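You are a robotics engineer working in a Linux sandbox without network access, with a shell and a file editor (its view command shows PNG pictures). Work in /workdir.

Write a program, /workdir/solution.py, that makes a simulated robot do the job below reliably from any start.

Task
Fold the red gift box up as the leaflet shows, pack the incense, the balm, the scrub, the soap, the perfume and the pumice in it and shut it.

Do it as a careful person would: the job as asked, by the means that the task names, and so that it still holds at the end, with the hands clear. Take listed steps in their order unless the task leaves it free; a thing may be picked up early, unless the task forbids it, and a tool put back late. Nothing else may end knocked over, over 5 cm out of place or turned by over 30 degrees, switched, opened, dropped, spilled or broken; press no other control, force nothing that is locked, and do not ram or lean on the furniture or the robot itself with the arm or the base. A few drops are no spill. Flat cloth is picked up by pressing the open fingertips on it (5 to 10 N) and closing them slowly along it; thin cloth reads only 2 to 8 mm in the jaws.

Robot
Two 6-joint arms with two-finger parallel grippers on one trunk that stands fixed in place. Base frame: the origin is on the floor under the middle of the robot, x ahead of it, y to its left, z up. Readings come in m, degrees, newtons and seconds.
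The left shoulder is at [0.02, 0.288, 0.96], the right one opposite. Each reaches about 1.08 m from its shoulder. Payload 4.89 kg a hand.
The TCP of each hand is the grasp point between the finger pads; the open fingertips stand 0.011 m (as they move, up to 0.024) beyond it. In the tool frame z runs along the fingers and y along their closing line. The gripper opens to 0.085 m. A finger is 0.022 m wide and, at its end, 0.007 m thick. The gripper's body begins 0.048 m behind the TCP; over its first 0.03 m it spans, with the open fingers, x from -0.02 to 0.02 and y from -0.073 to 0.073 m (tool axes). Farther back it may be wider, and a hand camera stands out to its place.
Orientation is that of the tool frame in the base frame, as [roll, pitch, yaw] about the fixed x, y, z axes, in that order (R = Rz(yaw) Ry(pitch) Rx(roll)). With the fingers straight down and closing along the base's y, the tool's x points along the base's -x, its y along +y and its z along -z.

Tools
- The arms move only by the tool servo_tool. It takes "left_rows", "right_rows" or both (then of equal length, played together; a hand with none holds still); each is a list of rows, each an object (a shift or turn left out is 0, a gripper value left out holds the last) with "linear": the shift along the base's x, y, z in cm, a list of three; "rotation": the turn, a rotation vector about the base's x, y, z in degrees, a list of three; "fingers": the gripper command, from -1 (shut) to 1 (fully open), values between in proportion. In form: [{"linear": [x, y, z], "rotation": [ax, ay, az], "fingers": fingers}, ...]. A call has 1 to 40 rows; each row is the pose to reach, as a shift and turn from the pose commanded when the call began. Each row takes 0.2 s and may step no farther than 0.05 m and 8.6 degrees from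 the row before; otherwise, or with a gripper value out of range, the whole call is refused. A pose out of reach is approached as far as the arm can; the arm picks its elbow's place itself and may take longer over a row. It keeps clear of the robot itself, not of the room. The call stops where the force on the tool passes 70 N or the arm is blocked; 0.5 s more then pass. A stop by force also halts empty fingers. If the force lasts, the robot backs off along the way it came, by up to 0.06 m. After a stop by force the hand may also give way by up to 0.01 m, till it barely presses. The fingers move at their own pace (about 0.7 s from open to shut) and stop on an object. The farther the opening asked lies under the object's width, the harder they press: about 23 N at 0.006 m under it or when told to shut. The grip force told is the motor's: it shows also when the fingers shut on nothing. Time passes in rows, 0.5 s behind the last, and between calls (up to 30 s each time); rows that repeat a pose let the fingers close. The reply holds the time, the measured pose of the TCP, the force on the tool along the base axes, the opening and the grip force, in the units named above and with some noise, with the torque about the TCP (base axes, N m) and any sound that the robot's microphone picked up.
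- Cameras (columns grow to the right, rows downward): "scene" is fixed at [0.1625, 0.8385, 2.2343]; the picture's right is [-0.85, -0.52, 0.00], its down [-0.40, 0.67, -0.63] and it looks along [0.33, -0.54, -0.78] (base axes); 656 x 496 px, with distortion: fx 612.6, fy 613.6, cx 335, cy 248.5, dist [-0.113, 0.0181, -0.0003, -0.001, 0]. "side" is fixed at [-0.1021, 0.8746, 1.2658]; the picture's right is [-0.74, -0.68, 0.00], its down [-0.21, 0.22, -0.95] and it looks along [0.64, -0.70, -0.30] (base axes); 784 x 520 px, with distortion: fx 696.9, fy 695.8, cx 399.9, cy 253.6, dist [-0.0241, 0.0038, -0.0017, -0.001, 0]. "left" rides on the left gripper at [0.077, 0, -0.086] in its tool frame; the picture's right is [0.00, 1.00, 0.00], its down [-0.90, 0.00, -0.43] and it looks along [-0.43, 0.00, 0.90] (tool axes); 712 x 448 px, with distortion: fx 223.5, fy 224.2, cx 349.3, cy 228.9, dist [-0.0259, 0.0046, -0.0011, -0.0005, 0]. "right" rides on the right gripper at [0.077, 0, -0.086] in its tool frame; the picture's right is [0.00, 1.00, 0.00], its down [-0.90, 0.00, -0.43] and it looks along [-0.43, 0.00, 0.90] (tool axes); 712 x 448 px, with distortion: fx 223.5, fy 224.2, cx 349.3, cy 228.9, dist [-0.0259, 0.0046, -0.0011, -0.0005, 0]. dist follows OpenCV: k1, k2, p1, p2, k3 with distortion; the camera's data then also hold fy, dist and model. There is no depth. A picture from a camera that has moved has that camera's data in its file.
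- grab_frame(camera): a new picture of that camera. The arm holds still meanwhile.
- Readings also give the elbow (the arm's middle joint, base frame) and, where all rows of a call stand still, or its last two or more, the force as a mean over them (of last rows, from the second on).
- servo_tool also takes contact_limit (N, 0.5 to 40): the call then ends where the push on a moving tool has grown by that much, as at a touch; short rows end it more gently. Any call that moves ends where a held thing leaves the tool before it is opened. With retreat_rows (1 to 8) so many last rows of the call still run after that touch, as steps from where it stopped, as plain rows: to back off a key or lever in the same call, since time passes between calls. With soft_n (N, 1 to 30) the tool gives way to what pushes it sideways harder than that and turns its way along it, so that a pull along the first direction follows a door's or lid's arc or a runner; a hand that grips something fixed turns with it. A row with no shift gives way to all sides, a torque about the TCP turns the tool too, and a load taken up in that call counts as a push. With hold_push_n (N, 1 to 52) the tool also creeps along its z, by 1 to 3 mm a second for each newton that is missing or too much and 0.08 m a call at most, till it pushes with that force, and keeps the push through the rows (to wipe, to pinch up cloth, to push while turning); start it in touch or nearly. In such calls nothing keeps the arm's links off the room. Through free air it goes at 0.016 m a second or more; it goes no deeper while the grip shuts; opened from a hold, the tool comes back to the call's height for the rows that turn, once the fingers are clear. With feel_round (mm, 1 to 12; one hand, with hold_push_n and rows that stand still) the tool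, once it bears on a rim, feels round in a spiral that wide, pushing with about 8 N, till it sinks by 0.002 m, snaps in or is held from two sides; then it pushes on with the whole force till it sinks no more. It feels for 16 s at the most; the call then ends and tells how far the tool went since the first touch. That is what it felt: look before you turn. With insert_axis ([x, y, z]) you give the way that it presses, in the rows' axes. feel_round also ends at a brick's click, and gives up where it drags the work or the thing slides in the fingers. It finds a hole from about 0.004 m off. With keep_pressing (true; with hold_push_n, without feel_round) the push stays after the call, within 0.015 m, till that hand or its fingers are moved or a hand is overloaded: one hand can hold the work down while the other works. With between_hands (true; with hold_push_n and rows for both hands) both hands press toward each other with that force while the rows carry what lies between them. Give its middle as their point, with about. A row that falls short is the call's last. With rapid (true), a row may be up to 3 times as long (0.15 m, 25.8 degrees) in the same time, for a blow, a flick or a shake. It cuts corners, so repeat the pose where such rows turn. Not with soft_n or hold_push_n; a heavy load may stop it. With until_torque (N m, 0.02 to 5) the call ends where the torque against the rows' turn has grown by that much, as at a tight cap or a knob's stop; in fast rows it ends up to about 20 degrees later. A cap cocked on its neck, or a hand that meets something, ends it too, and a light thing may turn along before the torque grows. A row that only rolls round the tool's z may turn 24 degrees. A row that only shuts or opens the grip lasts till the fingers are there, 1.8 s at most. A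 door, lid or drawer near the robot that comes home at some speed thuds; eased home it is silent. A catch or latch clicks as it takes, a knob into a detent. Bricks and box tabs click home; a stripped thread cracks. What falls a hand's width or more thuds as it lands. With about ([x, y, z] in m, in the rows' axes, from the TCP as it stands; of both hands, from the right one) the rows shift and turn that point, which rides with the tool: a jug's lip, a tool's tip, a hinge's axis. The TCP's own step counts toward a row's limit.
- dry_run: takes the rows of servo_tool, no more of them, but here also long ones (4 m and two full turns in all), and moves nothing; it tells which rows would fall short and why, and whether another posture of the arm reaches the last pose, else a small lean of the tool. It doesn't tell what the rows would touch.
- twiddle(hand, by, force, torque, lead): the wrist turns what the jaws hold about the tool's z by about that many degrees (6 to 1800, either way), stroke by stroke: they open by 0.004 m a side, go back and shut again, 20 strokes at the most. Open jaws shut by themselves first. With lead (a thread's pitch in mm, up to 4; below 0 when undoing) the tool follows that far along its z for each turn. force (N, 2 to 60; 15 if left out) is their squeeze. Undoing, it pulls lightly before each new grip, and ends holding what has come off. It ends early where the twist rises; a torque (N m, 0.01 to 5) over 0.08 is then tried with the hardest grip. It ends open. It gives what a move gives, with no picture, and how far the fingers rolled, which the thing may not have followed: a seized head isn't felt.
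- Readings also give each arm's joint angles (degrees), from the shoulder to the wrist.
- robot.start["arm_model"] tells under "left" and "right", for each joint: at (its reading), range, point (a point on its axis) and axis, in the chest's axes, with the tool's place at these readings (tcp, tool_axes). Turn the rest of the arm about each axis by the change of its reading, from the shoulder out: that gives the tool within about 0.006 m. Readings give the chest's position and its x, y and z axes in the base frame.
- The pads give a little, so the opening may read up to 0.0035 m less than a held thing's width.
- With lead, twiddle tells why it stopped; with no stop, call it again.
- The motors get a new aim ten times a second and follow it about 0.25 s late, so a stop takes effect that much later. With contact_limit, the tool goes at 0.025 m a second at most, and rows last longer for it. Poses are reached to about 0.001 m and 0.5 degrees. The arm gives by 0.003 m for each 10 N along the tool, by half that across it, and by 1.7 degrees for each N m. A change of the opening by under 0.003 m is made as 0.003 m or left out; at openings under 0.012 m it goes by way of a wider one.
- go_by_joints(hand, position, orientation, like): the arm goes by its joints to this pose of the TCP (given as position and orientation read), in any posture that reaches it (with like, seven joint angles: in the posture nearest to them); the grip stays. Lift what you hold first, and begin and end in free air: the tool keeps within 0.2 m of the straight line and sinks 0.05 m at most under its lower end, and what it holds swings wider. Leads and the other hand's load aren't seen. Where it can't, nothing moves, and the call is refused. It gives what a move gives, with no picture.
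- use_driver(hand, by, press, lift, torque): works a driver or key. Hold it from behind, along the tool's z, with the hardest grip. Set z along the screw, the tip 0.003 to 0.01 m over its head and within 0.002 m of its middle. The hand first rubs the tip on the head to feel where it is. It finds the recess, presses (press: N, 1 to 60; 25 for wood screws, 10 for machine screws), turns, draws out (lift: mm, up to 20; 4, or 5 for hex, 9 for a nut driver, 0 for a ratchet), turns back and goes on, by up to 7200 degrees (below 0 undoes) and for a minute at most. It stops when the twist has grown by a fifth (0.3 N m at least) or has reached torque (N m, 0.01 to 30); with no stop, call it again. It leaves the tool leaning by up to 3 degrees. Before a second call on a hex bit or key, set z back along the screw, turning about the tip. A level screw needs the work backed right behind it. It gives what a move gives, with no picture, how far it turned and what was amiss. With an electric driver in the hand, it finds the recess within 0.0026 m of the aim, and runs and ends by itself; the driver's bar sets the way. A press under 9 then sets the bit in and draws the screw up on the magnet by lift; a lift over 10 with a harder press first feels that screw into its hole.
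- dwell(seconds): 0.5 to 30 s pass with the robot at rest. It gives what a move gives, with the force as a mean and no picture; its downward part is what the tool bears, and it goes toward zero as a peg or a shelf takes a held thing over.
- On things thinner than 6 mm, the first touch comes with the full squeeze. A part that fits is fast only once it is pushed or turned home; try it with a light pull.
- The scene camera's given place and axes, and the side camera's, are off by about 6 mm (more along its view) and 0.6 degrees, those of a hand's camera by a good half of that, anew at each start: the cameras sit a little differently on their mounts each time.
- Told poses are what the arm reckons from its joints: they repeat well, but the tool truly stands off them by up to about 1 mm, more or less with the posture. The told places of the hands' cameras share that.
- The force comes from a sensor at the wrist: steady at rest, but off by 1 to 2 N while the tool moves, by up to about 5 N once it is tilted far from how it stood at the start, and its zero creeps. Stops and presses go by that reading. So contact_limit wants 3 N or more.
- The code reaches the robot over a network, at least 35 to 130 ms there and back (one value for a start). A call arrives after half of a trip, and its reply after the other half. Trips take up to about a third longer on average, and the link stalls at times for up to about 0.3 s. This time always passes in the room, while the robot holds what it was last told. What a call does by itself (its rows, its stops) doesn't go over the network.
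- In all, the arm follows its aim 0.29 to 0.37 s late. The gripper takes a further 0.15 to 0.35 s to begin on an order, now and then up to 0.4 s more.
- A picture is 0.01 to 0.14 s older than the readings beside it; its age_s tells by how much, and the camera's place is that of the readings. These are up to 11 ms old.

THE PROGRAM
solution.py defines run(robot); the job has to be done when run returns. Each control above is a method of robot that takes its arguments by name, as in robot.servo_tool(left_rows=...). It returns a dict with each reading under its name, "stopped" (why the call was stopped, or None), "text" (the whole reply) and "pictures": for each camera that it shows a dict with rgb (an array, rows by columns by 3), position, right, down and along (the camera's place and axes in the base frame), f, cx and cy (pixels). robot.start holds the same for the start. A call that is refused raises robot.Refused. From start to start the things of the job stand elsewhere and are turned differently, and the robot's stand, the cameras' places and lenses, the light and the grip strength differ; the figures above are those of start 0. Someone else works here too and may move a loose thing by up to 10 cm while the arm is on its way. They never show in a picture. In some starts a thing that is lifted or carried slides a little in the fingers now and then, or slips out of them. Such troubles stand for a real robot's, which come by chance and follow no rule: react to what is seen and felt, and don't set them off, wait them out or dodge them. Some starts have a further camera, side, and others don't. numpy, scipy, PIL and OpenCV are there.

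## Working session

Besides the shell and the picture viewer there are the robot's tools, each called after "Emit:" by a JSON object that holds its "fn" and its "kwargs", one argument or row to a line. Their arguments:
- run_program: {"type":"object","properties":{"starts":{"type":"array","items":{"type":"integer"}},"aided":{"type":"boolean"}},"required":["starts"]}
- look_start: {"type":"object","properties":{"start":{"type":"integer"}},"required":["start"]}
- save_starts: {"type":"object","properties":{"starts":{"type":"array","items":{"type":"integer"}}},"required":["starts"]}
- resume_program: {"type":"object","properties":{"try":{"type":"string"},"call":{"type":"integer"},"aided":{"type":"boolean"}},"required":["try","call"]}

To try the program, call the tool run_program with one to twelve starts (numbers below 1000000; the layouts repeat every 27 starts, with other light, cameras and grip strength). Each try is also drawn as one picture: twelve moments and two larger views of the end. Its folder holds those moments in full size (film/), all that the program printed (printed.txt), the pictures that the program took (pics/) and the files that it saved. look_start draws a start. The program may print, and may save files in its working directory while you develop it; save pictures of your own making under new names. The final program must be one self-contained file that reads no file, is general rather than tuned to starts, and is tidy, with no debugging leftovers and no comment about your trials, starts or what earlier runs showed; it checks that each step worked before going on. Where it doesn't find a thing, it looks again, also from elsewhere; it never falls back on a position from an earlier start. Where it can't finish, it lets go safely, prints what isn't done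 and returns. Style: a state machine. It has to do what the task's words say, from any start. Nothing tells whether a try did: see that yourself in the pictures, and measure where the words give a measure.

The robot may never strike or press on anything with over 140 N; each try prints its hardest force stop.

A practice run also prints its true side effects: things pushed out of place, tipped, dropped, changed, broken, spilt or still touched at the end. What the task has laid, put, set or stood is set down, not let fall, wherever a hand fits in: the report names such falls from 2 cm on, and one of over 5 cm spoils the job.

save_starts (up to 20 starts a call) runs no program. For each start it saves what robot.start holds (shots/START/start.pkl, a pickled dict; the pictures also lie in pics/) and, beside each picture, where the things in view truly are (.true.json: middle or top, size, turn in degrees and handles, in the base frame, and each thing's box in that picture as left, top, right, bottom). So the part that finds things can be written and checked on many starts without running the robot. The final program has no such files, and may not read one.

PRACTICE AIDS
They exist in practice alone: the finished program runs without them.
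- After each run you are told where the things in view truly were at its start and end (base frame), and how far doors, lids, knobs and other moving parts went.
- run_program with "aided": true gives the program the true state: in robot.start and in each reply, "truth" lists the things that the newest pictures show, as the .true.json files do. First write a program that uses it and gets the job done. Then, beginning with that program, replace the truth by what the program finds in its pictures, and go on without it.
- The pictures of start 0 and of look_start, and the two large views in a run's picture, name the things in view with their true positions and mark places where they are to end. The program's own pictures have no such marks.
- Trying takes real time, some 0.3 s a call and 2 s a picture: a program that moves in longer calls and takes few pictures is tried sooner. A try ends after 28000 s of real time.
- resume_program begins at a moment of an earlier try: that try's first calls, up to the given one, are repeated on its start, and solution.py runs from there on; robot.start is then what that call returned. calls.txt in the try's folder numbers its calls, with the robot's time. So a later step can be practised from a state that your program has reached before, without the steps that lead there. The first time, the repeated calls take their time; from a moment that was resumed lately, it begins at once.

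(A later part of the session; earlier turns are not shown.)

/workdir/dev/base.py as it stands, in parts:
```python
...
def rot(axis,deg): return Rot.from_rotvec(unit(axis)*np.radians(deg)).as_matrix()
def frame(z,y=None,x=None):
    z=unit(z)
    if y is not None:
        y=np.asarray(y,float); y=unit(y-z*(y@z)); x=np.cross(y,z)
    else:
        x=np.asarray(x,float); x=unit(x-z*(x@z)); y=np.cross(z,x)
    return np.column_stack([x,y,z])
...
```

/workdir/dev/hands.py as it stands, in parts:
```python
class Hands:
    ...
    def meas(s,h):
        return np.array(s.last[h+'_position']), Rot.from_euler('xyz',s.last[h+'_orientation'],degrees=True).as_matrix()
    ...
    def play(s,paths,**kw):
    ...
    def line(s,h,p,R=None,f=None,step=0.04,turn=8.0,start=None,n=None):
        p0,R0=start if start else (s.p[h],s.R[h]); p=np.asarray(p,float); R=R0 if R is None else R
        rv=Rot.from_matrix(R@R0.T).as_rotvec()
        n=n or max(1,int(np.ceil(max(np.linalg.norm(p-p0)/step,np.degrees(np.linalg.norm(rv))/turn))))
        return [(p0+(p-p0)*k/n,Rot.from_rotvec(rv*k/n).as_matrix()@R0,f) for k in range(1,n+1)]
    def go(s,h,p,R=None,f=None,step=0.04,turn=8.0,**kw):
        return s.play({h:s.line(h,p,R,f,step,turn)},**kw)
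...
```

View /workdir/dev/a.png

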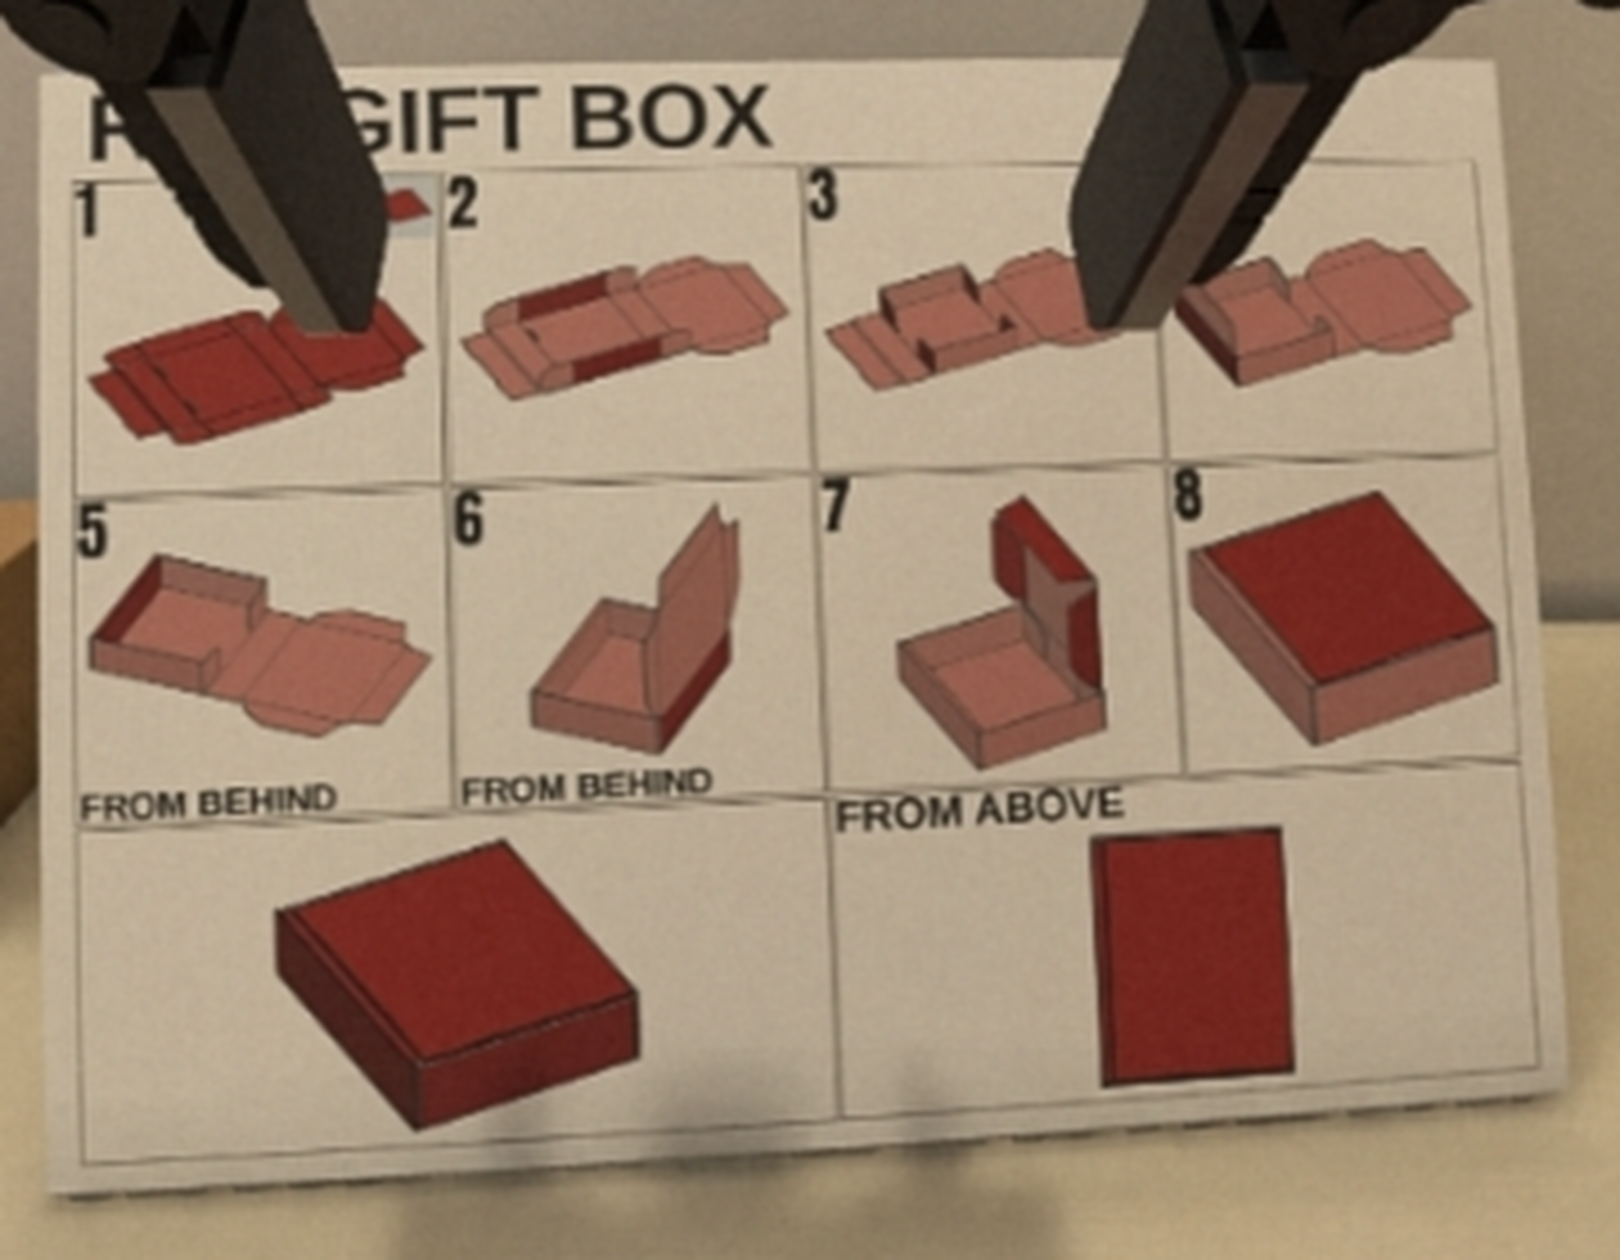

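View /workdir/dev/b.png

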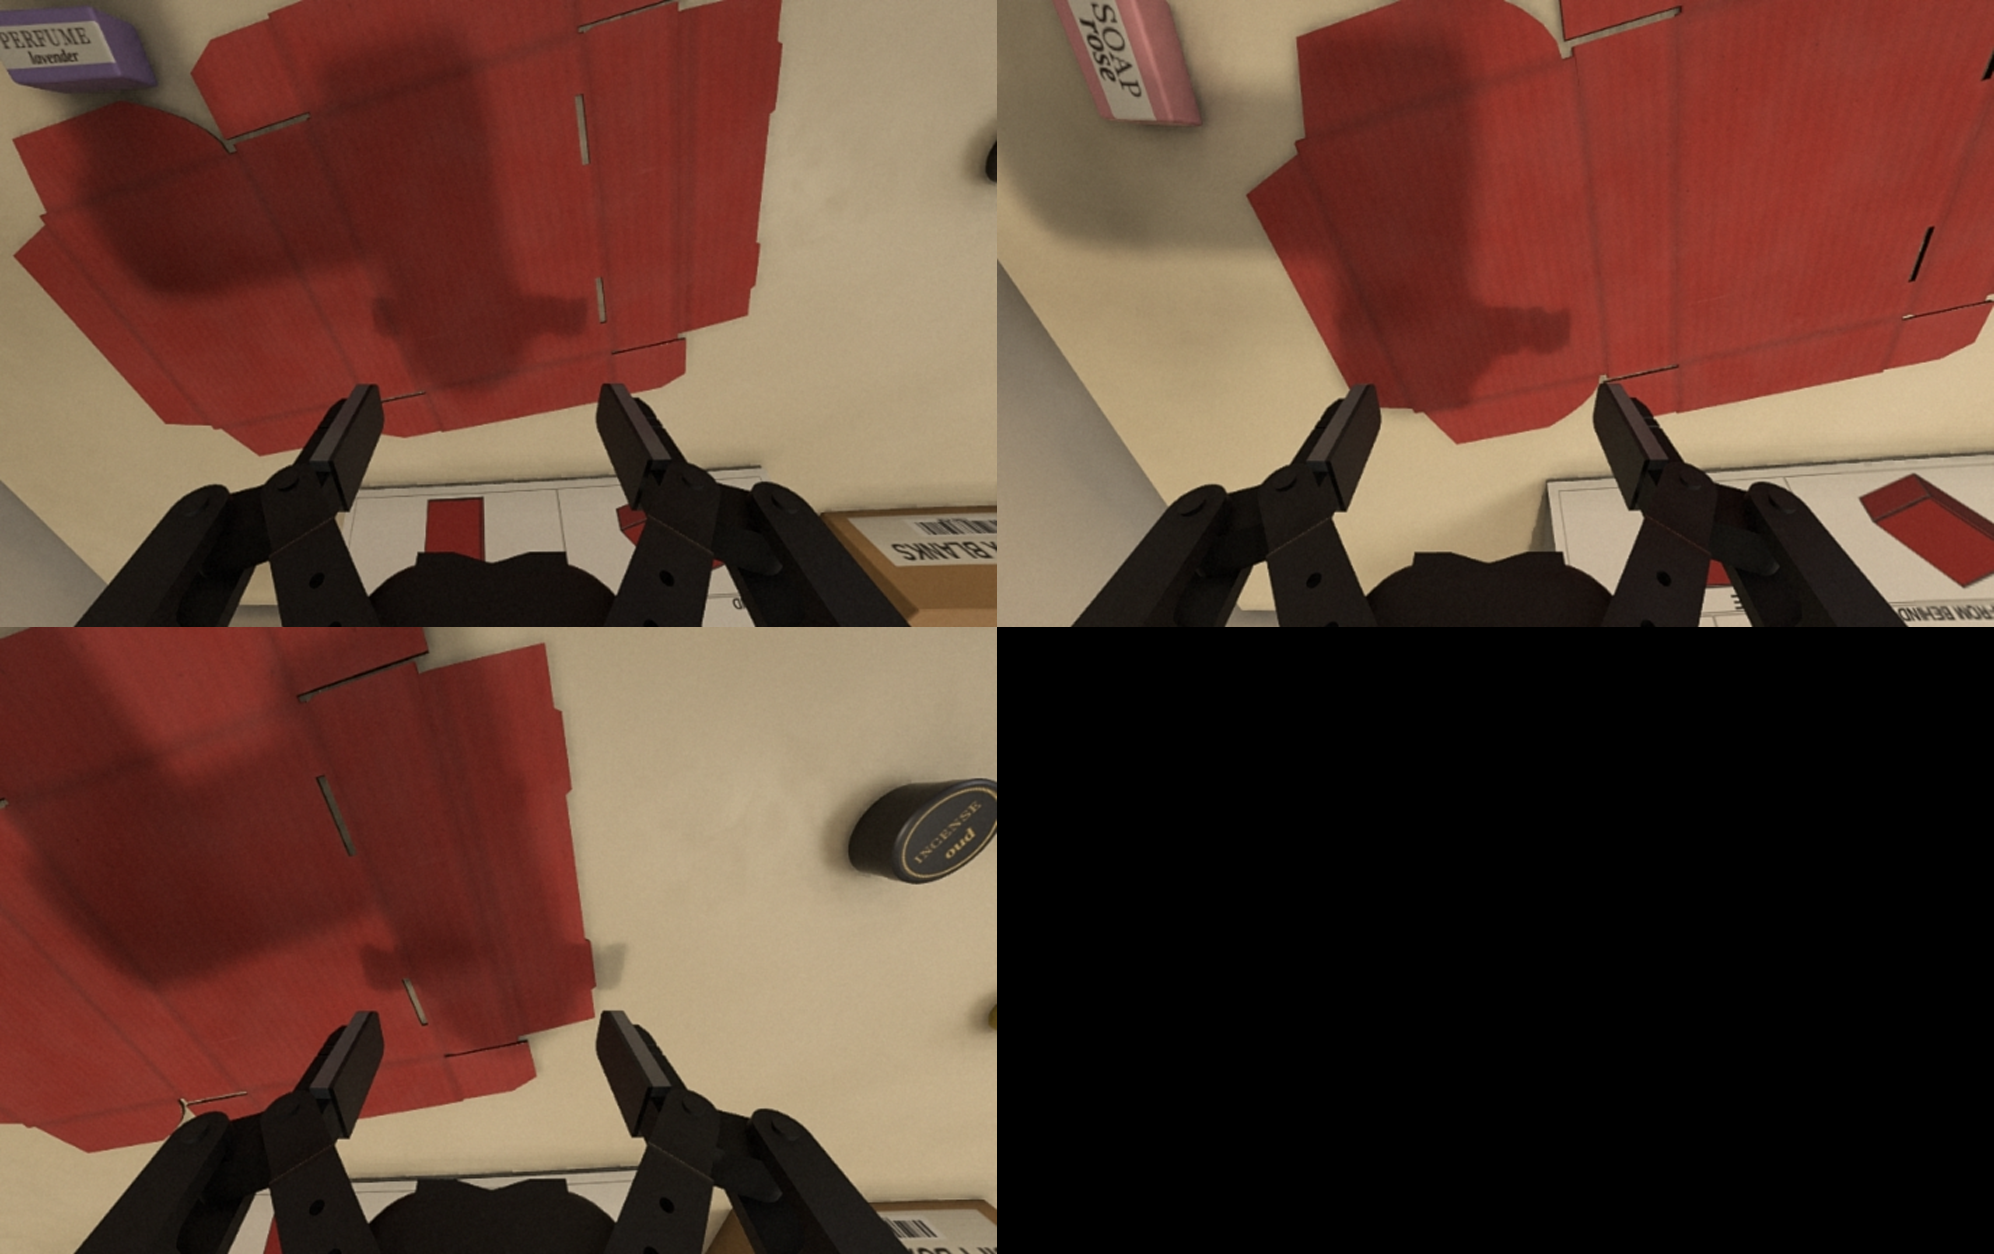

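```bash
cd /workdir && cat > dev/tru.py <<'E'

def tipz(w):
    dy=0.037-(0.0854-w)/2
    return 0.011+np.sqrt(0.0575**2-dy**2)-0.044
def truth(r):
    t=r.get('truth')
    if isinstance(t,dict): t=t.get('things',t)
    return {x['name'].replace('red gift box ','').replace('red gift ',''):x for x in t}
def boxframe(r):
    b=truth(r)['box']; c=np.array(b['centre'],float); c[2]=0.74
    return c,rot([0,0,1],b['yaw'])
def report(H,tag,cams=('scene',)):
    T={}
    for c in cams:
        r=H.r.grab_frame(camera=c); T.update(truth(r))
    b=T.get('box',{})
    print(f"[{tag}] t={r['time']}",b.get('centre'),b.get('yaw'),b.get('tilt'),{''.join(w[0] for w in n.split())+('w' if 'wing' in n else ''):t['now'] for n,t in T.items() if 'now' in t})
    return T
def F(H,h): return np.array(H.last[h+'_ft_force'])
E
cat > dev/e2.py <<'E'
def run(robot):
    H=Hands(robot)
    c,B=boxframe(robot.start)
    W=lambda u,v,z: c+B@np.array([u,v,z])
    U,V,Z=B.T
    T=tipz(0)
    # holder
    Rr=frame(-Z*np.cos(0.45)-V*np.sin(0.45),x=U)
    Rl=frame(-Z*np.cos(0.45)+V*np.sin(0.45),x=U)
    def low(R):  # offset from the TCP to the lowest tip edge
        s=-np.sign(R[2,1]); return R[:,2]*T+R[:,1]*s*0.007
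    H.play({'right':H.line('right',W(0.04,0.06,0.02)-low(Rr),Rr,0.0),'left':H.line('left',W(-0.151-0.011-0.006,-0.04,0.02)-low(Rl),Rl,0.0)})
    print(H.last['text'])
    r=H.go('right',W(0.04,0.06,-0.005)-low(Rr),step=0.003,contact_limit=5)
    print('touch',r['right_position']+low(Rr),F(H,'right'))
    r=H.play({'right':[(H.p['right'],H.R['right'],None)]*10},hold_push_n=12,keep_pressing=True)
    print(r['text'])
    r=H.go('left',W(-0.151-0.011-0.006,-0.04,-0.005)-low(Rl),step=0.003,contact_limit=4)
    zt=(r['left_position']+low(Rl))[2]
    print('touch',r['left_position']+low(Rl),F(H,'left'))
    report(H,'a',('left','scene'))
    H.go('left',W(-0.151-0.011-0.006,-0.04,0.0008)-low(Rl))
    print(F(H,'left'),H.meas('left')[0]+low(Rl))
    r=H.go('left',W(-0.151-0.011+0.006,-0.04,0.0008)-low(Rl),step=0.001,contact_limit=3)
    e=B.T@(H.meas('left')[0]+low(Rl)-c); print('edge',e,F(H,'left'),F(H,'right'))
    L=-(e[0]+0.011)-0.1015
    for a0,a1 in [(0,15),(15,30),(30,45),(45,60),(60,75),(75,90)]:
        path=[]
        for a in np.radians(np.linspace(a0,a1,6)[1:]):
            path.append((W(-0.1015-0.011-(L-0.0005)*np.cos(a)-0.0015*np.sin(a),-0.04,0.0008+L*np.sin(a)*0.9)-low(Rl),Rl,None))
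        H.play({'left':path+[path[-1]]*2})
        print(a1,F(H,'left'),F(H,'right'))
        report(H,str(a1),('left',))
    H.go('left',H.p['left']-U*0.04+Z*0.02,step=0.005)
    report(H,'rel',('left','side'))
    robot.dwell(seconds=10)
    report(H,'rel10',('left','side'))
E
cat dev/base.py dev/hands.py dev/tru.py dev/e2.py > solution.py
```

```text
(no output)
```

Emit:
{"fn": "run_program", "kwargs": {
  "starts": [10],
  "aided": true
}}

```text
start 10: the program crashed; ended at 11 s after 6 calls; force stops 0; side effects: gift set is still touched; picture: runs/004_start10/film.png
truly, at the start (base frame, m): red gift box middle [0.757, -0.048, 0.741], turned -178.0 degrees; incense middle [0.99, 0.283, 0.751], turned -175.0 degrees; red gift box inside top [0.757, -0.05, 0.743], turned -178.0 degrees; balm middle [0.769, 0.198, 0.751], turned 155.0 degrees; scrub middle [0.847, 0.362, 0.751], turned -80.0 degrees; soap middle [0.67, -0.426, 0.75], turned 157.0 degrees; perfume middle [0.789, -0.487, 0.751], turned -99.0 degrees; pumice middle [1.013, -0.375, 0.749], turned 123.0 degrees; red gift box right lid wing middle [0.648, -0.262, 0.741], turned to 0.0 degrees (shut 90.0, open 0.0); red gift box right back ear middle [0.635, -0.158, 0.741], turned to 0.0 degrees (shut 90.0, open 0.0); red gift box right front ear middle [0.628, 0.055, 0.741], turned to -0.0 degrees (shut 90.0, open 0.0); red gift box lid flap middle [0.767, -0.352, 0.741], turned to 0.0 degrees (shut 90.0, open 0.0); red gift box lid middle [0.764, -0.255, 0.741], turned to 0.0 degrees (shut 90.0, open 0.0); red gift box inner wall middle [0.752, 0.113, 0.741], turned to -0.0 degrees (shut 90.0, open 0.0); red gift box wall top middle [0.753, 0.086, 0.741], turned to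 -0.0 degrees (shut 90.0, open 0.0); red gift box back wall middle [0.761, -0.154, 0.741], turned to -0.0 degrees (shut 90.0, open 0.0)
truly, at the end (base frame, m): red gift box middle [0.758, -0.047, 0.741], turned -178.0 degrees; incense middle [0.99, 0.283, 0.751], turned -175.0 degrees; red gift box inside top [0.758, -0.049, 0.743], turned -178.0 degrees; balm middle [0.769, 0.198, 0.751], turned 155.0 degrees; scrub middle [0.847, 0.362, 0.751], turned -80.0 degrees; soap middle [0.67, -0.426, 0.75], turned 157.0 degrees; perfume middle [0.789, -0.487, 0.751], turned -99.0 degrees; pumice middle [1.013, -0.375, 0.749], turned 123.0 degrees; red gift box back wall middle [0.761, -0.153, 0.741], turned to 0.0 degrees (shut 90.0, open 0.0); red gift box left side middle [0.884, -0.043, 0.742], turned to 0.0 degrees (shut 90.0, open 0.0); red gift box left front ear middle [0.881, 0.064, 0.742], turned to -0.0 degrees (shut 90.0, open 0.0); red gift box right back ear middle [0.635, -0.157, 0.742], turned to 0.0 degrees (shut 90.0, open 0.0); red gift box right side middle [0.632, -0.051, 0.742], turned to 0.0 degrees (shut 90.0, open 0.0); red gift box lid middle [0.764, -0.254, 0.742], turned to -0.0 degrees (shut 90.0, open 0.0); red gift box left back ear middle [0.887, -0.149, 0.742], turned to 0.0 degrees (shut 90.0, open 0.0); red gift box right lid wing middle [0.649, -0.261, 0.742], turned to 0.0 degrees (shut 90.0, open 0.0)
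truly, parts that move: red gift box right lid wing turns from 90 (shut) to 0 (open) degrees: 0 at the start, 0 to 0 on the way, 0 at the end; red gift box right back ear turns from 90 (shut) to 0 (open) degrees: 0 at the start, 0 to 0 on the way, 0 at the end; red gift box right front ear turns from 90 (shut) to 0 (open) degrees: -0 at the start, -0 to -0 on the way, -0 at the end; red gift box lid flap turns from 90 (shut) to 0 (open) degrees: 0 at the start, 0 to 0 on the way, 0 at the end; red gift box lid turns from 90 (shut) to 0 (open) degrees: 0 at the start, 0 to 0 on the way, -0 at the end; red gift box inner wall turns from 90 (shut) to 0 (open) degrees: -0 at the start, -0 to -0 on the way, -0 at the end; red gift box wall top turns from 90 (shut) to 0 (open) degrees: -0 at the start, -0 to -0 on the way, -0 at the end; red gift box back wall turns from 90 (shut) to 0 (open) degrees: -0 at the start, -0 to -0 on the way, 0 at the end
1]
right_position: [0.7192, -0.1136, 0.7849]
right_orientation: [154.3, 0.0, -178.0]
right_ft_force: [0.1, 0.0, 0.6]
right_ft_torque: [-0.04, 0.02, 0.0]
right_opening: 0.0
right_finger_force: 26.0
right_joint angles: [5.8, 43.7, 0.0, 89.3, 134.8, 64.4, 4.2]
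right_elbow: [0.351, -0.3831, 1.2672]
left joints allow a turn about the tool's z of: [190.0, -160.0]
right joints allow a turn about the tool's z of: [170.0, -180.0]
chest position: [-0.0002, -0.0002, 0.96]
chest axes: [[1.0, 0.0, 0.0001], [0.0, 1.0, 0.0001], [-0.0001, -0.0001, 1.0]]
STOP stopped in row 9 (right hand): the force on the tool changed by as much as was asked; the commanded pose now lies on the row's line, as far along as the tool got
touch [ 0.7192 -0.1095  0.7413] [0.3 0.5 2.2]
time: 8.4
left_position: [0.9231, 0.0024, 0.7851]
left_orientation: [-154.4, 0.2, -178.2]
left_ft_force: [-1.0, -0.4, -0.3]
left_mean force: [-0.93, -0.23, -0.25]
left_ft_torque: [0.01, -0.14, 0.09]
left_opening: 0.0
left_finger_force: 27.7
left_joint angles: [11.6, 78.7, 0.0, 18.8, 104.0, 65.1, 14.8]
left_elbow: [0.467, 0.3291, 1.043]
right_position: [0.7198, -0.1124, 0.7654]
right_orientation: [154.3, 0.1, -178.0]
right_ft_force: [-0.4, -3.9, 11.3]
right_mean force: [-0.87, -3.38, 10.17]
right_still pressing with: 12
right_ft_torque: [-0.12, 0.09, 0.02]
right_opening: 0.0
right_finger_force: 26.2
right_joint angles: [5.9, 45.6, 0.0, 89.4, 137.0, 64.4, 4.3]
right_elbow: [0.361, -0.3819, 1.2569]
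right joints allow a turn about the tool's z of: [170.0, -180.0]
chest position: [-0.0003, -0.0001, 0.96]
chest axes: [[1.0, 0.0, 0.0003], [0.0, 1.0, 0.0001], [-0.0003, -0.0001, 1.0]]
STOP stopped in row 9 (left hand): the force on the tool changed by as much as was asked; the commanded pose now lies on the row's line, as far along as the tool got
touch [ 0.9226 -0.0017  0.7388] [-0.6  0.   0.3]
Traceback (most recent call last):
  File "solution.py", line 112, in run
    report(H,'a',('left','scene'))
    ~~~~~~^^^^^^^^^^^^^^^^^^^^^^^^
  File "solution.py", line 89, in report
    print(f"[{tag}] t={r['time']}",b.get('centre'),b.get('yaw'),b.get('tilt'),{''.join(w[0] for w in n.split())+('w' if 'wing' in n else ''):t['now'] for n,t in T.items() if 'now' in t})
                       ~^^^^^^^^
KeyError: 'time'
```

```bash
cd /workdir && sed -i "s/t={r\['time'\]}/t={H.last['time']}/" dev/tru.py && cat dev/base.py dev/hands.py dev/tru.py dev/e2.py > solution.py
```

```text
(no output)
```

Emit:
{"fn": "run_program", "kwargs": {
  "starts": [10],
  "aided": true
}}

```text
start 10: the program ran to its end; ended at 42 s after 26 calls; force stops 0; side effects: gift set is still touched; picture: runs/005_start10/film.png
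truly, at the start (base frame, m): red gift box middle [0.757, -0.048, 0.741], turned -178.0 degrees; incense middle [0.99, 0.283, 0.751], turned -175.0 degrees; red gift box inside top [0.757, -0.05, 0.743], turned -178.0 degrees; balm middle [0.769, 0.198, 0.751], turned 155.0 degrees; scrub middle [0.847, 0.362, 0.751], turned -80.0 degrees; soap middle [0.67, -0.426, 0.75], turned 157.0 degrees; perfume middle [0.789, -0.487, 0.751], turned -99.0 degrees; pumice middle [1.013, -0.375, 0.749], turned 123.0 degrees; red gift box right lid wing middle [0.648, -0.262, 0.741], turned to 0.0 degrees (shut 90.0, open 0.0); red gift box right back ear middle [0.635, -0.158, 0.741], turned to 0.0 degrees (shut 90.0, open 0.0); red gift box right front ear middle [0.628, 0.055, 0.741], turned to -0.0 degrees (shut 90.0, open 0.0); red gift box lid flap middle [0.767, -0.352, 0.741], turned to 0.0 degrees (shut 90.0, open 0.0); red gift box lid middle [0.764, -0.255, 0.741], turned to 0.0 degrees (shut 90.0, open 0.0); red gift box inner wall middle [0.752, 0.113, 0.741], turned to -0.0 degrees (shut 90.0, open 0.0); red gift box wall top middle [0.753, 0.086, 0.741], turned to -0.0 degrees (shut 90.0, open 0.0); red gift box back wall middle [0.761, -0.154, 0.741], turned to -0.0 degrees (shut 90.0, open 0.0)
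truly, at the end (base frame, m): red gift box middle [0.758, -0.046, 0.741], turned -178.0 degrees; incense middle [0.99, 0.283, 0.751], turned -175.0 degrees; red gift box inside top [0.758, -0.048, 0.743], turned -178.0 degrees; balm middle [0.769, 0.198, 0.751], turned 155.0 degrees; scrub middle [0.847, 0.362, 0.751], turned -80.0 degrees; soap middle [0.67, -0.426, 0.75], turned 157.0 degrees; perfume middle [0.789, -0.487, 0.751], turned -99.0 degrees; pumice middle [1.013, -0.375, 0.749], turned 123.0 degrees; red gift box back wall middle [0.761, -0.152, 0.741], turned to 0.1 degrees (shut 90.0, open 0.0); red gift box right back ear middle [0.635, -0.156, 0.742], turned to 0.0 degrees (shut 90.0, open 0.0); red gift box left side middle [0.884, -0.042, 0.742], turned to 0.5 degrees (shut 90.0, open 0.0); red gift box right side middle [0.632, -0.05, 0.742], turned to 0.1 degrees (shut 90.0, open 0.0); red gift box left front ear middle [0.88, 0.066, 0.742], turned to -0.0 degrees (shut 90.0, open 0.0); red gift box lid middle [0.765, -0.253, 0.742], turned to -0.0 degrees (shut 90.0, open 0.0); red gift box right lid wing middle [0.649, -0.26, 0.741], turned to 0.0 degrees (shut 90.0, open 0.0); red gift box left back ear middle [0.887, -0.147, 0.742], turned to 0.0 degrees (shut 90.0, open 0.0)
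truly, parts that move: red gift box right lid wing turns from 90 (shut) to 0 (open) degrees: 0 at the start, 0 to 0 on the way, 0 at the end; red gift box right back ear turns from 90 (shut) to 0 (open) degrees: 0 at the start, 0 to 0 on the way, 0 at the end; red gift box right front ear turns from 90 (shut) to 0 (open) degrees: -0 at the start, -0 to -0 on the way, -0 at the end; red gift box lid flap turns from 90 (shut) to 0 (open) degrees: 0 at the start, 0 to 0 on the way, 0 at the end; red gift box lid turns from 90 (shut) to 0 (open) degrees: 0 at the start, 0 to 0 on the way, -0 at the end; red gift box inner wall turns from 90 (shut) to 0 (open) degrees: -0 at the start, -0 to -0 on the way, -0 at the end; red gift box wall top turns from 90 (shut) to 0 (open) degrees: -0 at the start, -0 to -0 on the way, -0 at the end; red gift box back wall turns from 90 (shut) to 0 (open) degrees: -0 at the start, -0 to 0.1 on the way, 0.1 at the end
on: [0.7198, -0.1124, 0.7654]
right_orientation: [154.2, 0.0, -177.9]
right_ft_force: [-0.4, -4.2, 11.4]
right_mean force: [-0.44, -3.46, 9.95]
right_still pressing with: 12
right_ft_torque: [-0.09, 0.04, 0.01]
right_opening: 0.0
right_finger_force: 26.1
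right_joint angles: [5.8, 45.6, 0.0, 89.4, 136.8, 64.3, 4.2]
right_elbow: [0.362, -0.382, 1.2572]
right joints allow a turn about the tool's z of: [170.0, -180.0]
chest position: [-0.0003, -0.0001, 0.96]
chest axes: [[1.0, 0.0, 0.0003], [0.0, 1.0, 0.0001], [-0.0003, -0.0001, 1.0]]
STOP stopped in row 9 (left hand): the force on the tool changed by as much as was asked; the commanded pose now lies on the row's line, as far along as the tool got
touch [ 0.9226 -0.002   0.7385] [-1.  -0.1  0.4]
[a] t=11.8 [0.758, -0.047, 0.741] -178.0 0 {'bw': 0.0, 'ls': 0.0, 'lfe': -0.0, 'rbe': 0.0, 'rs': 0.0, 'l': -0.0, 'lbe': 0.0, 'rlww': 0.0}
[-1.1 -1.   0. ] [ 0.9239 -0.0026  0.7405]
STOP stopped in row 10 (left hand): the force on the tool changed by as much as was asked; the commanded pose now lies on the row's line, as far along as the tool got
edge [-0.1622 -0.0399  0.0008] [-1.  -0.1  0.4] [-1.6 -2.3 11.8]
15 [-0.9 -0.3 -0.3] [-1.2 -2.  11.3]
[15] t=18.2 [0.757, -0.046, 0.741] -178.0 0 {'bw': 0.0, 'ls': 0.6, 'lfe': -0.0, 'rbe': 0.0, 'rs': 0.1, 'l': -0.0, 'lbe': 0.0, 'rlww': 0.0}
30 [-0.9 -0.6 -0.1] [-1.3 -1.9 11.5]
[30] t=20.3 [0.758, -0.046, 0.741] -178.0 0 {'bw': 0.0, 'ls': 0.6, 'lfe': -0.0, 'rbe': 0.0, 'rs': 0.1, 'l': -0.0, 'lbe': 0.0, 'rlww': 0.0}
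45 [-0.4 -0.4 -0.5] [-1.5 -2.  11.6]
[45] t=22.5 [0.758, -0.046, 0.741] -178.0 0 {'bw': 0.0, 'ls': 0.6, 'lfe': -0.0, 'rbe': 0.0, 'rs': 0.1, 'l': -0.0, 'lbe': 0.0, 'rlww': 0.0}
60 [-0.7 -0.6 -0.2] [-1.2 -2.  11.6]
[60] t=24.6 [0.758, -0.046, 0.741] -178.0 0 {'bw': 0.0, 'ls': 0.6, 'lfe': -0.0, 'rbe': 0.0, 'rs': 0.1, 'l': -0.0, 'lbe': 0.0, 'fw': -0.0}
75 [-0.5 -0.7 -0.2] [-1.3 -2.  11.5]
[75] t=26.7 [0.758, -0.046, 0.741] -178.0 0 {'bw': 0.0, 'ls': 0.6, 'lfe': -0.0, 'rbe': 0.0, 'rs': 0.1, 'l': -0.0, 'fw': -0.0, 'lbe': 0.0}
90 [-0.5 -0.8  0.6] [-1.2 -2.1 11.4]
[90] t=28.8 [0.758, -0.046, 0.741] -178.0 0 {'bw': 0.0, 'ls': 0.6, 'lfe': -0.0, 'rbe': 0.0, 'rs': 0.1, 'fw': -0.0, 'l': -0.0, 'wt': -0.0}
[rel] t=31.4 [0.758, -0.046, 0.741] -178.0 0 {'bw': 0.1, 'rbe': 0.0, 'ls': 0.6, 'rs': 0.1, 'lfe': -0.0, 'l': -0.0, 'rlww': 0.0, 'lbe': 0.0}
[rel10] t=31.4 [0.758, -0.046, 0.741] -178.0 0 {'bw': 0.1, 'rbe': 0.0, 'ls': 0.5, 'rs': 0.1, 'lfe': -0.0, 'l': -0.0, 'rlww': 0.0, 'lbe': 0.0}
```

```bash
cd /workdir && python3 - <<'E'
s=open('dev/e2.py').read()
i=s.index("    r=H.go('left',W(-0.151-0.011+0.006")
s=s[:i]+'''    def st(tag):
        T=truth(H.last); print(tag,B.T@(H.meas('left')[0]+low(Rl)-c),F(H,'left'),F(H,'right'),T['box']['centre'],{''.join(w[0] for w in n.split()):t['now'] for n,t in T.items() if 'now' in t})
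    for d in (0,0.001,0.002):
        H.go('left',W(-0.151-0.011+d,-0.04,0.0005)-low(Rl),step=0.002); st(d)
    L=0.0495-0.002
    for a in (3,6,10,15,20,30,40,50,60,70,80,90):
        a=np.radians(a)
        H.go('left',W(-0.1015-0.011-L*np.cos(a)-0.0015*np.sin(a),-0.04,0.0005+L*np.sin(a)*0.9)-low(Rl),step=0.002)
        st(np.degrees(a))
    report(H,'90',('left','side'))
    H.go('left',H.p['left']-U*0.04+Z*0.02,step=0.005)
    report(H,'rel',('left','side'))
    H.last=robot.dwell(seconds=10)
    report(H,'rel10',('left','side'))
'''
open('dev/e2.py','w').write(s)
E
cat dev/base.py dev/hands.py dev/tru.py dev/e2.py > solution.py
```

```text
(no output)
```

Emit:
{"fn": "run_program", "kwargs": {
  "starts": [10],
  "aided": true
}}

```text
start 10: the program ran to its end; ended at 45 s after 30 calls; force stops 0; side effects: gift set is still touched; picture: runs/006_start10/film.png
truly, at the start (base frame, m): red gift box middle [0.757, -0.048, 0.741], turned -178.0 degrees; incense middle [0.99, 0.283, 0.751], turned -175.0 degrees; red gift box inside top [0.757, -0.05, 0.743], turned -178.0 degrees; balm middle [0.769, 0.198, 0.751], turned 155.0 degrees; scrub middle [0.847, 0.362, 0.751], turned -80.0 degrees; soap middle [0.67, -0.426, 0.75], turned 157.0 degrees; perfume middle [0.789, -0.487, 0.751], turned -99.0 degrees; pumice middle [1.013, -0.375, 0.749], turned 123.0 degrees; red gift box right lid wing middle [0.648, -0.262, 0.741], turned to 0.0 degrees (shut 90.0, open 0.0); red gift box right back ear middle [0.635, -0.158, 0.741], turned to 0.0 degrees (shut 90.0, open 0.0); red gift box right front ear middle [0.628, 0.055, 0.741], turned to -0.0 degrees (shut 90.0, open 0.0); red gift box lid flap middle [0.767, -0.352, 0.741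], turned to 0.0 degrees (shut 90.0, open 0.0); red gift box lid middle [0.764, -0.255, 0.741], turned to 0.0 degrees (shut 90.0, open 0.0); red gift box inner wall middle [0.752, 0.113, 0.741], turned to -0.0 degrees (shut 90.0, open 0.0); red gift box wall top middle [0.753, 0.086, 0.741], turned to -0.0 degrees (shut 90.0, open 0.0); red gift box back wall middle [0.761, -0.154, 0.741], turned to -0.0 degrees (shut 90.0, open 0.0)
truly, at the end (base frame, m): red gift box middle [0.757, -0.046, 0.741], turned -178.0 degrees; incense middle [0.99, 0.283, 0.751], turned -175.0 degrees; red gift box inside top [0.757, -0.048, 0.743], turned -178.0 degrees; balm middle [0.769, 0.198, 0.751], turned 155.0 degrees; scrub middle [0.847, 0.362, 0.751], turned -80.0 degrees; perfume middle [0.789, -0.487, 0.751], turned -99.0 degrees; pumice middle [1.013, -0.375, 0.749], turned 123.0 degrees; red gift box back wall middle [0.761, -0.152, 0.741], turned to 0.1 degrees (shut 90.0, open 0.0); red gift box right back ear middle [0.636, -0.157, 0.742], turned to 0.1 degrees (shut 90.0, open 0.0); red gift box left side middle [0.884, -0.041, 0.742], turned to 0.5 degrees (shut 90.0, open 0.0); red gift box right side middle [0.631, -0.051, 0.742], turned to 0.1 degrees (shut 90.0, open 0.0); red gift box left front ear middle [0.879, 0.066, 0.742], turned to -0.0 degrees (shut 90.0, open 0.0); red gift box lid middle [0.765, -0.253, 0.742], turned to -0.0 degrees (shut 90.0, open 0.0); red gift box right lid wing middle [0.65, -0.261, 0.741], turned to 0.0 degrees (shut 90.0, open 0.0); red gift box left back ear middle [0.887, -0.147, 0.742], turned to 0.0 degrees (shut 90.0, open 0.0); red gift box front wall middle [0.753, 0.06, 0.742], turned to -0.0 degrees (shut 90.0,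 open 0.0)
truly, parts that move: red gift box right lid wing turns from 90 (shut) to 0 (open) degrees: 0 at the start, 0 to 0 on the way, 0 at the end; red gift box right back ear turns from 90 (shut) to 0 (open) degrees: 0 at the start, 0 to 0.1 on the way, 0.1 at the end; red gift box right front ear turns from 90 (shut) to 0 (open) degrees: -0 at the start, -0 to -0 on the way, -0 at the end; red gift box lid flap turns from 90 (shut) to 0 (open) degrees: 0 at the start, 0 to 0 on the way, 0 at the end; red gift box lid turns from 90 (shut) to 0 (open) degrees: 0 at the start, 0 to 0 on the way, -0 at the end; red gift box inner wall turns from 90 (shut) to 0 (open) degrees: -0 at the start, -0 to -0 on the way, -0 at the end; red gift box wall top turns from 90 (shut) to 0 (open) degrees: -0 at the start, -0 to -0 on the way, -0 at the end; red gift box back wall turns from 90 (shut) to 0 (open) degrees: -0 at the start, -0 to 0.1 on the way, 0.1 at the end
'lbe': 0.0, 'rlw': 0.0}
6.000000000000001 [-0.1617 -0.0408  0.0037] [ 2.3  0.3 -1.1] [-1.2 -2.1 11.2] [0.757, -0.047, 0.741] {'ls': 4.0, 'bw': 0.0, 'lfe': -0.0, 'rbe': 0.0, 'rs': 0.1, 'l': -0.0, 'lbe': 0.0, 'rlw': 0.0}
10.0 [-0.16   -0.0402  0.0075] [-0.9 -0.8 -0.5] [-0.9 -1.5 11.2] [0.757, -0.046, 0.741] {'ls': 0.6, 'bw': 0.0, 'lfe': -0.0, 'rbe': 0.0, 'rs': 0.1, 'l': -0.0, 'lbe': 0.0, 'rlw': 0.0}
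14.999999999999998 [-0.1597 -0.0404  0.0117] [-0.9 -0.2  0. ] [-2.3 -1.8 13.1] [0.757, -0.046, 0.741] {'bw': 0.1, 'ls': 0.6, 'lfe': -0.0, 'rbe': 0.0, 'rs': 0.1, 'l': -0.0, 'lbe': 0.0, 'rlw': 0.0}
20.0 [-0.1584 -0.04    0.0152] [-1.2 -0.2  0. ] [-1.6 -1.6 11.5] [0.757, -0.046, 0.741] {'bw': 0.1, 'ls': 0.6, 'lfe': -0.0, 'rbe': 0.0, 'rs': 0.1, 'l': -0.0, 'lbe': 0.0, 'rlw': 0.0}
29.999999999999996 [-0.1546 -0.0404  0.0218] [-0.6 -0.6 -0.1] [-2.  -1.9 12.8] [0.757, -0.046, 0.741] {'bw': 0.1, 'ls': 0.6, 'lfe': -0.0, 'rbe': 0.0, 'rs': 0.1, 'l': -0.0, 'lbe': 0.0, 'rlw': 0.0}
40.0 [-0.1501 -0.0403  0.0276] [-0.8 -0.7  0. ] [-1.5 -1.9 11.4] [0.757, -0.046, 0.741] {'bw': 0.1, 'ls': 0.6, 'lfe': -0.0, 'rbe': 0.0, 'rs': 0.1, 'l': -0.0, 'lbe': 0.0, 'rlw': 0.0}
50.0 [-0.1446 -0.0403  0.0332] [-1.  -0.4  0.5] [-1.  -1.6 11.3] [0.757, -0.046, 0.741] {'bw': 0.1, 'ls': 0.6, 'lfe': -0.0, 'rbe': 0.0, 'rs': 0.1, 'l': -0.0, 'lbe': 0.0, 'rlw': 0.0}
59.99999999999999 [-0.1383 -0.0402  0.0373] [-0.9 -0.6  0. ] [-1.7 -2.2 12.2] [0.757, -0.046, 0.741] {'bw': 0.1, 'ls': 0.6, 'lfe': -0.0, 'rbe': 0.0, 'rs': 0.1, 'l': -0.0, 'lbe': 0.0, 'fw': -0.0}
70.0 [-0.1306 -0.04    0.0411] [-0.6  0.1 -0.3] [-1.6 -1.6 11.9] [0.757, -0.046, 0.741] {'bw': 0.1, 'ls': 0.6, 'lfe': -0.0, 'rbe': 0.0, 'rs': 0.1, 'l': -0.0, 'fw': -0.0, 'lbe': 0.0}
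80.0 [-0.1232 -0.0399  0.0422] [-0.8 -0.7 -0.7] [-2.4 -2.4 13.3] [0.757, -0.046, 0.741] {'bw': 0.1, 'ls': 0.5, 'lfe': -0.0, 'rbe': 0.0, 'rs': 0.1, 'l': -0.0, 'fw': -0.0, 'lbe': 0.0}
90.0 [-0.1144 -0.0402  0.0431] [-0.6 -0.2  0.2] [-1.7 -2.2 11.7] [0.757, -0.046, 0.741] {'bw': 0.1, 'ls': 0.5, 'lfe': -0.0, 'rbe': 0.1, 'rs': 0.1, 'fw': -0.0, 'l': -0.0, 'wt': -0.0}
[90] t=31.1 [0.757, -0.046, 0.741] -178.0 0 {'bw': 0.1, 'ls': 0.5, 'lfe': -0.0, 'rbe': 0.1, 'rs': 0.1, 'fw': -0.0, 'l': -0.0, 'wt': -0.0}
[rel] t=33.7 [0.757, -0.046, 0.741] -178.0 0 {'bw': 0.1, 'rbe': 0.1, 'ls': 0.5, 'rs': 0.1, 'lfe': -0.0, 'l': -0.0, 'rlww': 0.0, 'lbe': 0.0}
[rel10] t=44.5 [0.757, -0.046, 0.741] -178.0 0 {'bw': 0.1, 'rbe': 0.1, 'ls': 0.5, 'rs': 0.1, 'lfe': -0.0, 'l': -0.0, 'rlww': 0.0, 'lbe': 0.0}
```

```bash
cd /workdir && tail -22 runs/006_start10/printed.txt | cut -c1-150 | head -9; ls runs/006_start10/pics
```

```text
STOP stopped in row 9 (left hand): the force on the tool changed by as much as was asked; the commanded pose now lies on the row's line, as far along 
touch [ 0.9229 -0.0018  0.7388] [-0.5 -0.9  0.1]
[a] t=11.0 [0.758, -0.047, 0.741] -178.0 0 {'bw': 0.0, 'ls': 0.0, 'lfe': -0.0, 'rbe': 0.0, 'rs': 0.0, 'l': -0.0, 'lbe': 0.0, 'rlww': 0.0}
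[-1.2 -0.4  0.3] [ 0.9243 -0.0024  0.7406]
0 [-0.1626 -0.0401 -0.0004] [ 0.2  0.1 -0.1] [-0.6 -3.1 11. ] [0.758, -0.047, 0.741] {'ls': 0.1, 'bw': 0.0, 'lfe': -0.0, 'rbe': 0.0, 'rs': 0.0, 'l': -
0.001 [-0.1625 -0.0402 -0.0002] [ 2.1  0.6 -0.5] [-0.5 -2.7 11.4] [0.758, -0.047, 0.741] {'ls': 0.3, 'bw': 0.0, 'lfe': -0.0, 'rbe': 0.0, 'rs': 0.0, 'l
0.002 [-0.162  -0.0403  0.0003] [3.8 1.4 0.3] [-1.  -2.7 11.4] [0.758, -0.047, 0.741] {'ls': 0.5, 'bw': 0.0, 'lfe': -0.0, 'rbe': 0.0, 'rs': 0.0, 'l': 
3.0000000000000004 [-0.1617 -0.0406  0.002 ] [ 2.5  0.3 -0.4] [-1.4 -2.6 11.5] [0.758, -0.047, 0.741] {'ls': 2.3, 'bw': 0.0, 'lfe': -0.0, 'rbe': 0.0, 
6.000000000000001 [-0.1617 -0.0408  0.0037] [ 2.3  0.3 -1.1] [-1.2 -2.1 11.2] [0.757, -0.047, 0.741] {'ls': 4.0, 'bw': 0.0, 'lfe': -0.0, 'rbe': 0.0, '
000_left.json
000_left.png
000_right.json
000_right.png
000_scene.json
000_scene.png
000_side.json
000_side.png
007_left.json
007_left.png
008_scene.json
008_scene.png
028_left.json
028_left.png
029_side.json
029_side.png
032_left.json
032_left.png
033_side.json
033_side.png
036_left.json
036_left.png
037_side.json
037_side.png
```

View /workdir/runs/006_start10/film.png

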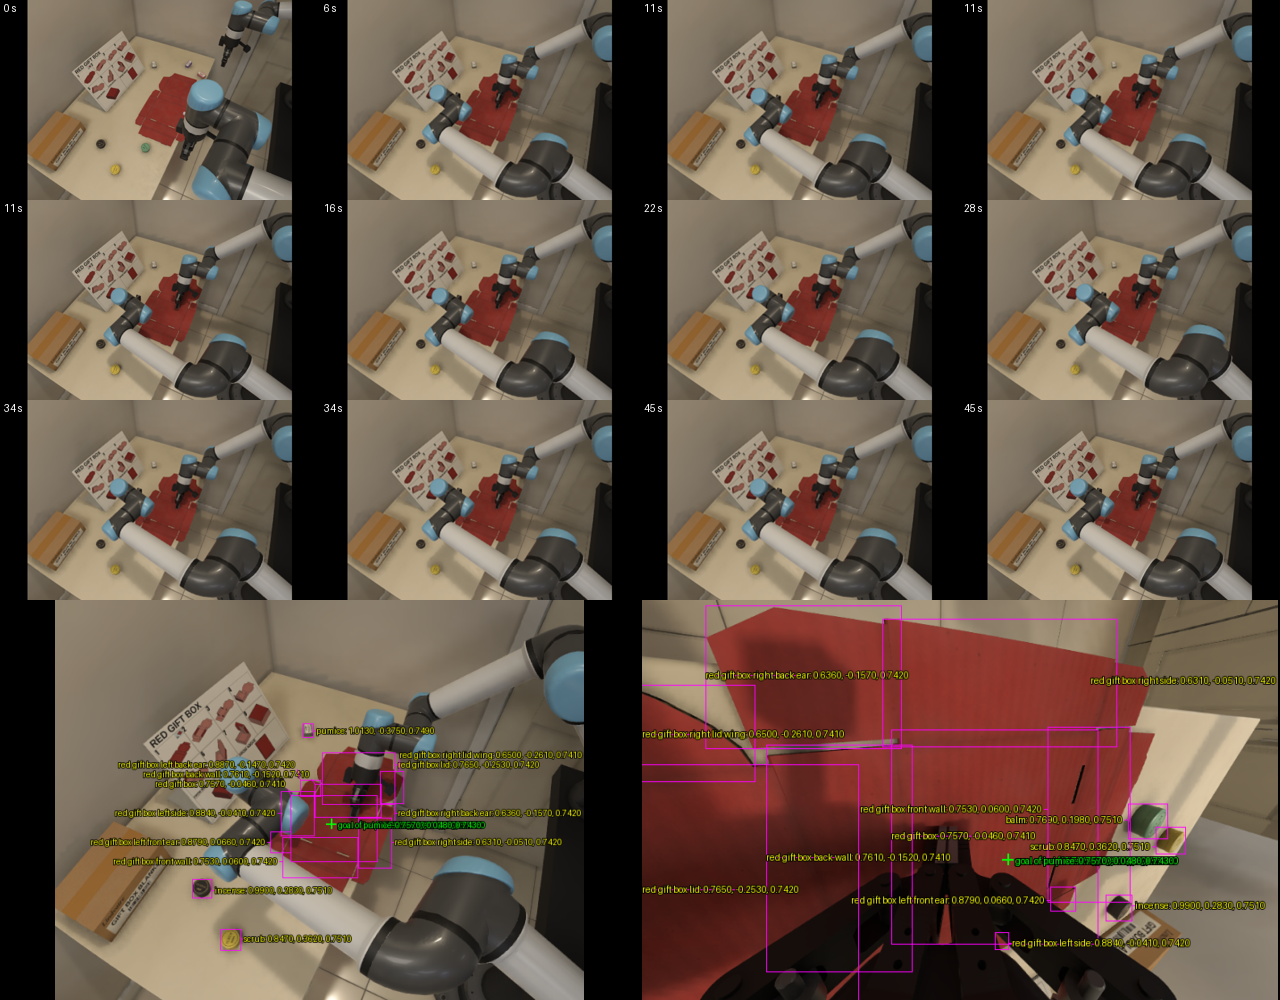

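```bash
cd /workdir && python3 - <<'E'
s=open('dev/e2.py').read()
s=s.replace("hold_push_n=12","hold_push_n=22").replace("print(H.last['text'])","").replace("print(r['text'])","")
i=s.index("    def st(tag)")
s=s[:i]+'''    def st(tag):
        T=truth(H.last); print(tag,B.T@(H.meas('left')[0]+low(Rl)-c),H.last.get('left_mean force'),F(H,'right'),T['box']['centre'],T['left side']['now'])
    def at(a,L):
        a=np.radians(a)
        return W(-0.1015-0.011-L*np.cos(a)-0.0015*np.sin(a),-0.04,-0.0005+L*np.sin(a)*0.9)-low(Rl)
    def go(p,step=0.002):
        l=H.line('left',p,step=step); H.play({'left':l+[l[-1]]*4})
    go(at(0,0.054)); st('free')
    for d in (0.002,0.005):
        go(at(0,0.0495-d)); st(d)
    for a in (4,8,12,16,20,30,40,50,60,70,80,90):
        go(at(a,0.0445))
        st(a)
    report(H,'90',('left','side'))
    for k in range(8):
        go(H.p['left']-U*0.004,0.004); st('back')
    report(H,'rel',('left','side'))
    H.last=robot.dwell(seconds=10)
    st('10 s')
'''
open('dev/e2.py','w').write(s)
E
cat dev/base.py dev/hands.py dev/tru.py dev/e2.py > solution.py
```

```text
(no output)
```

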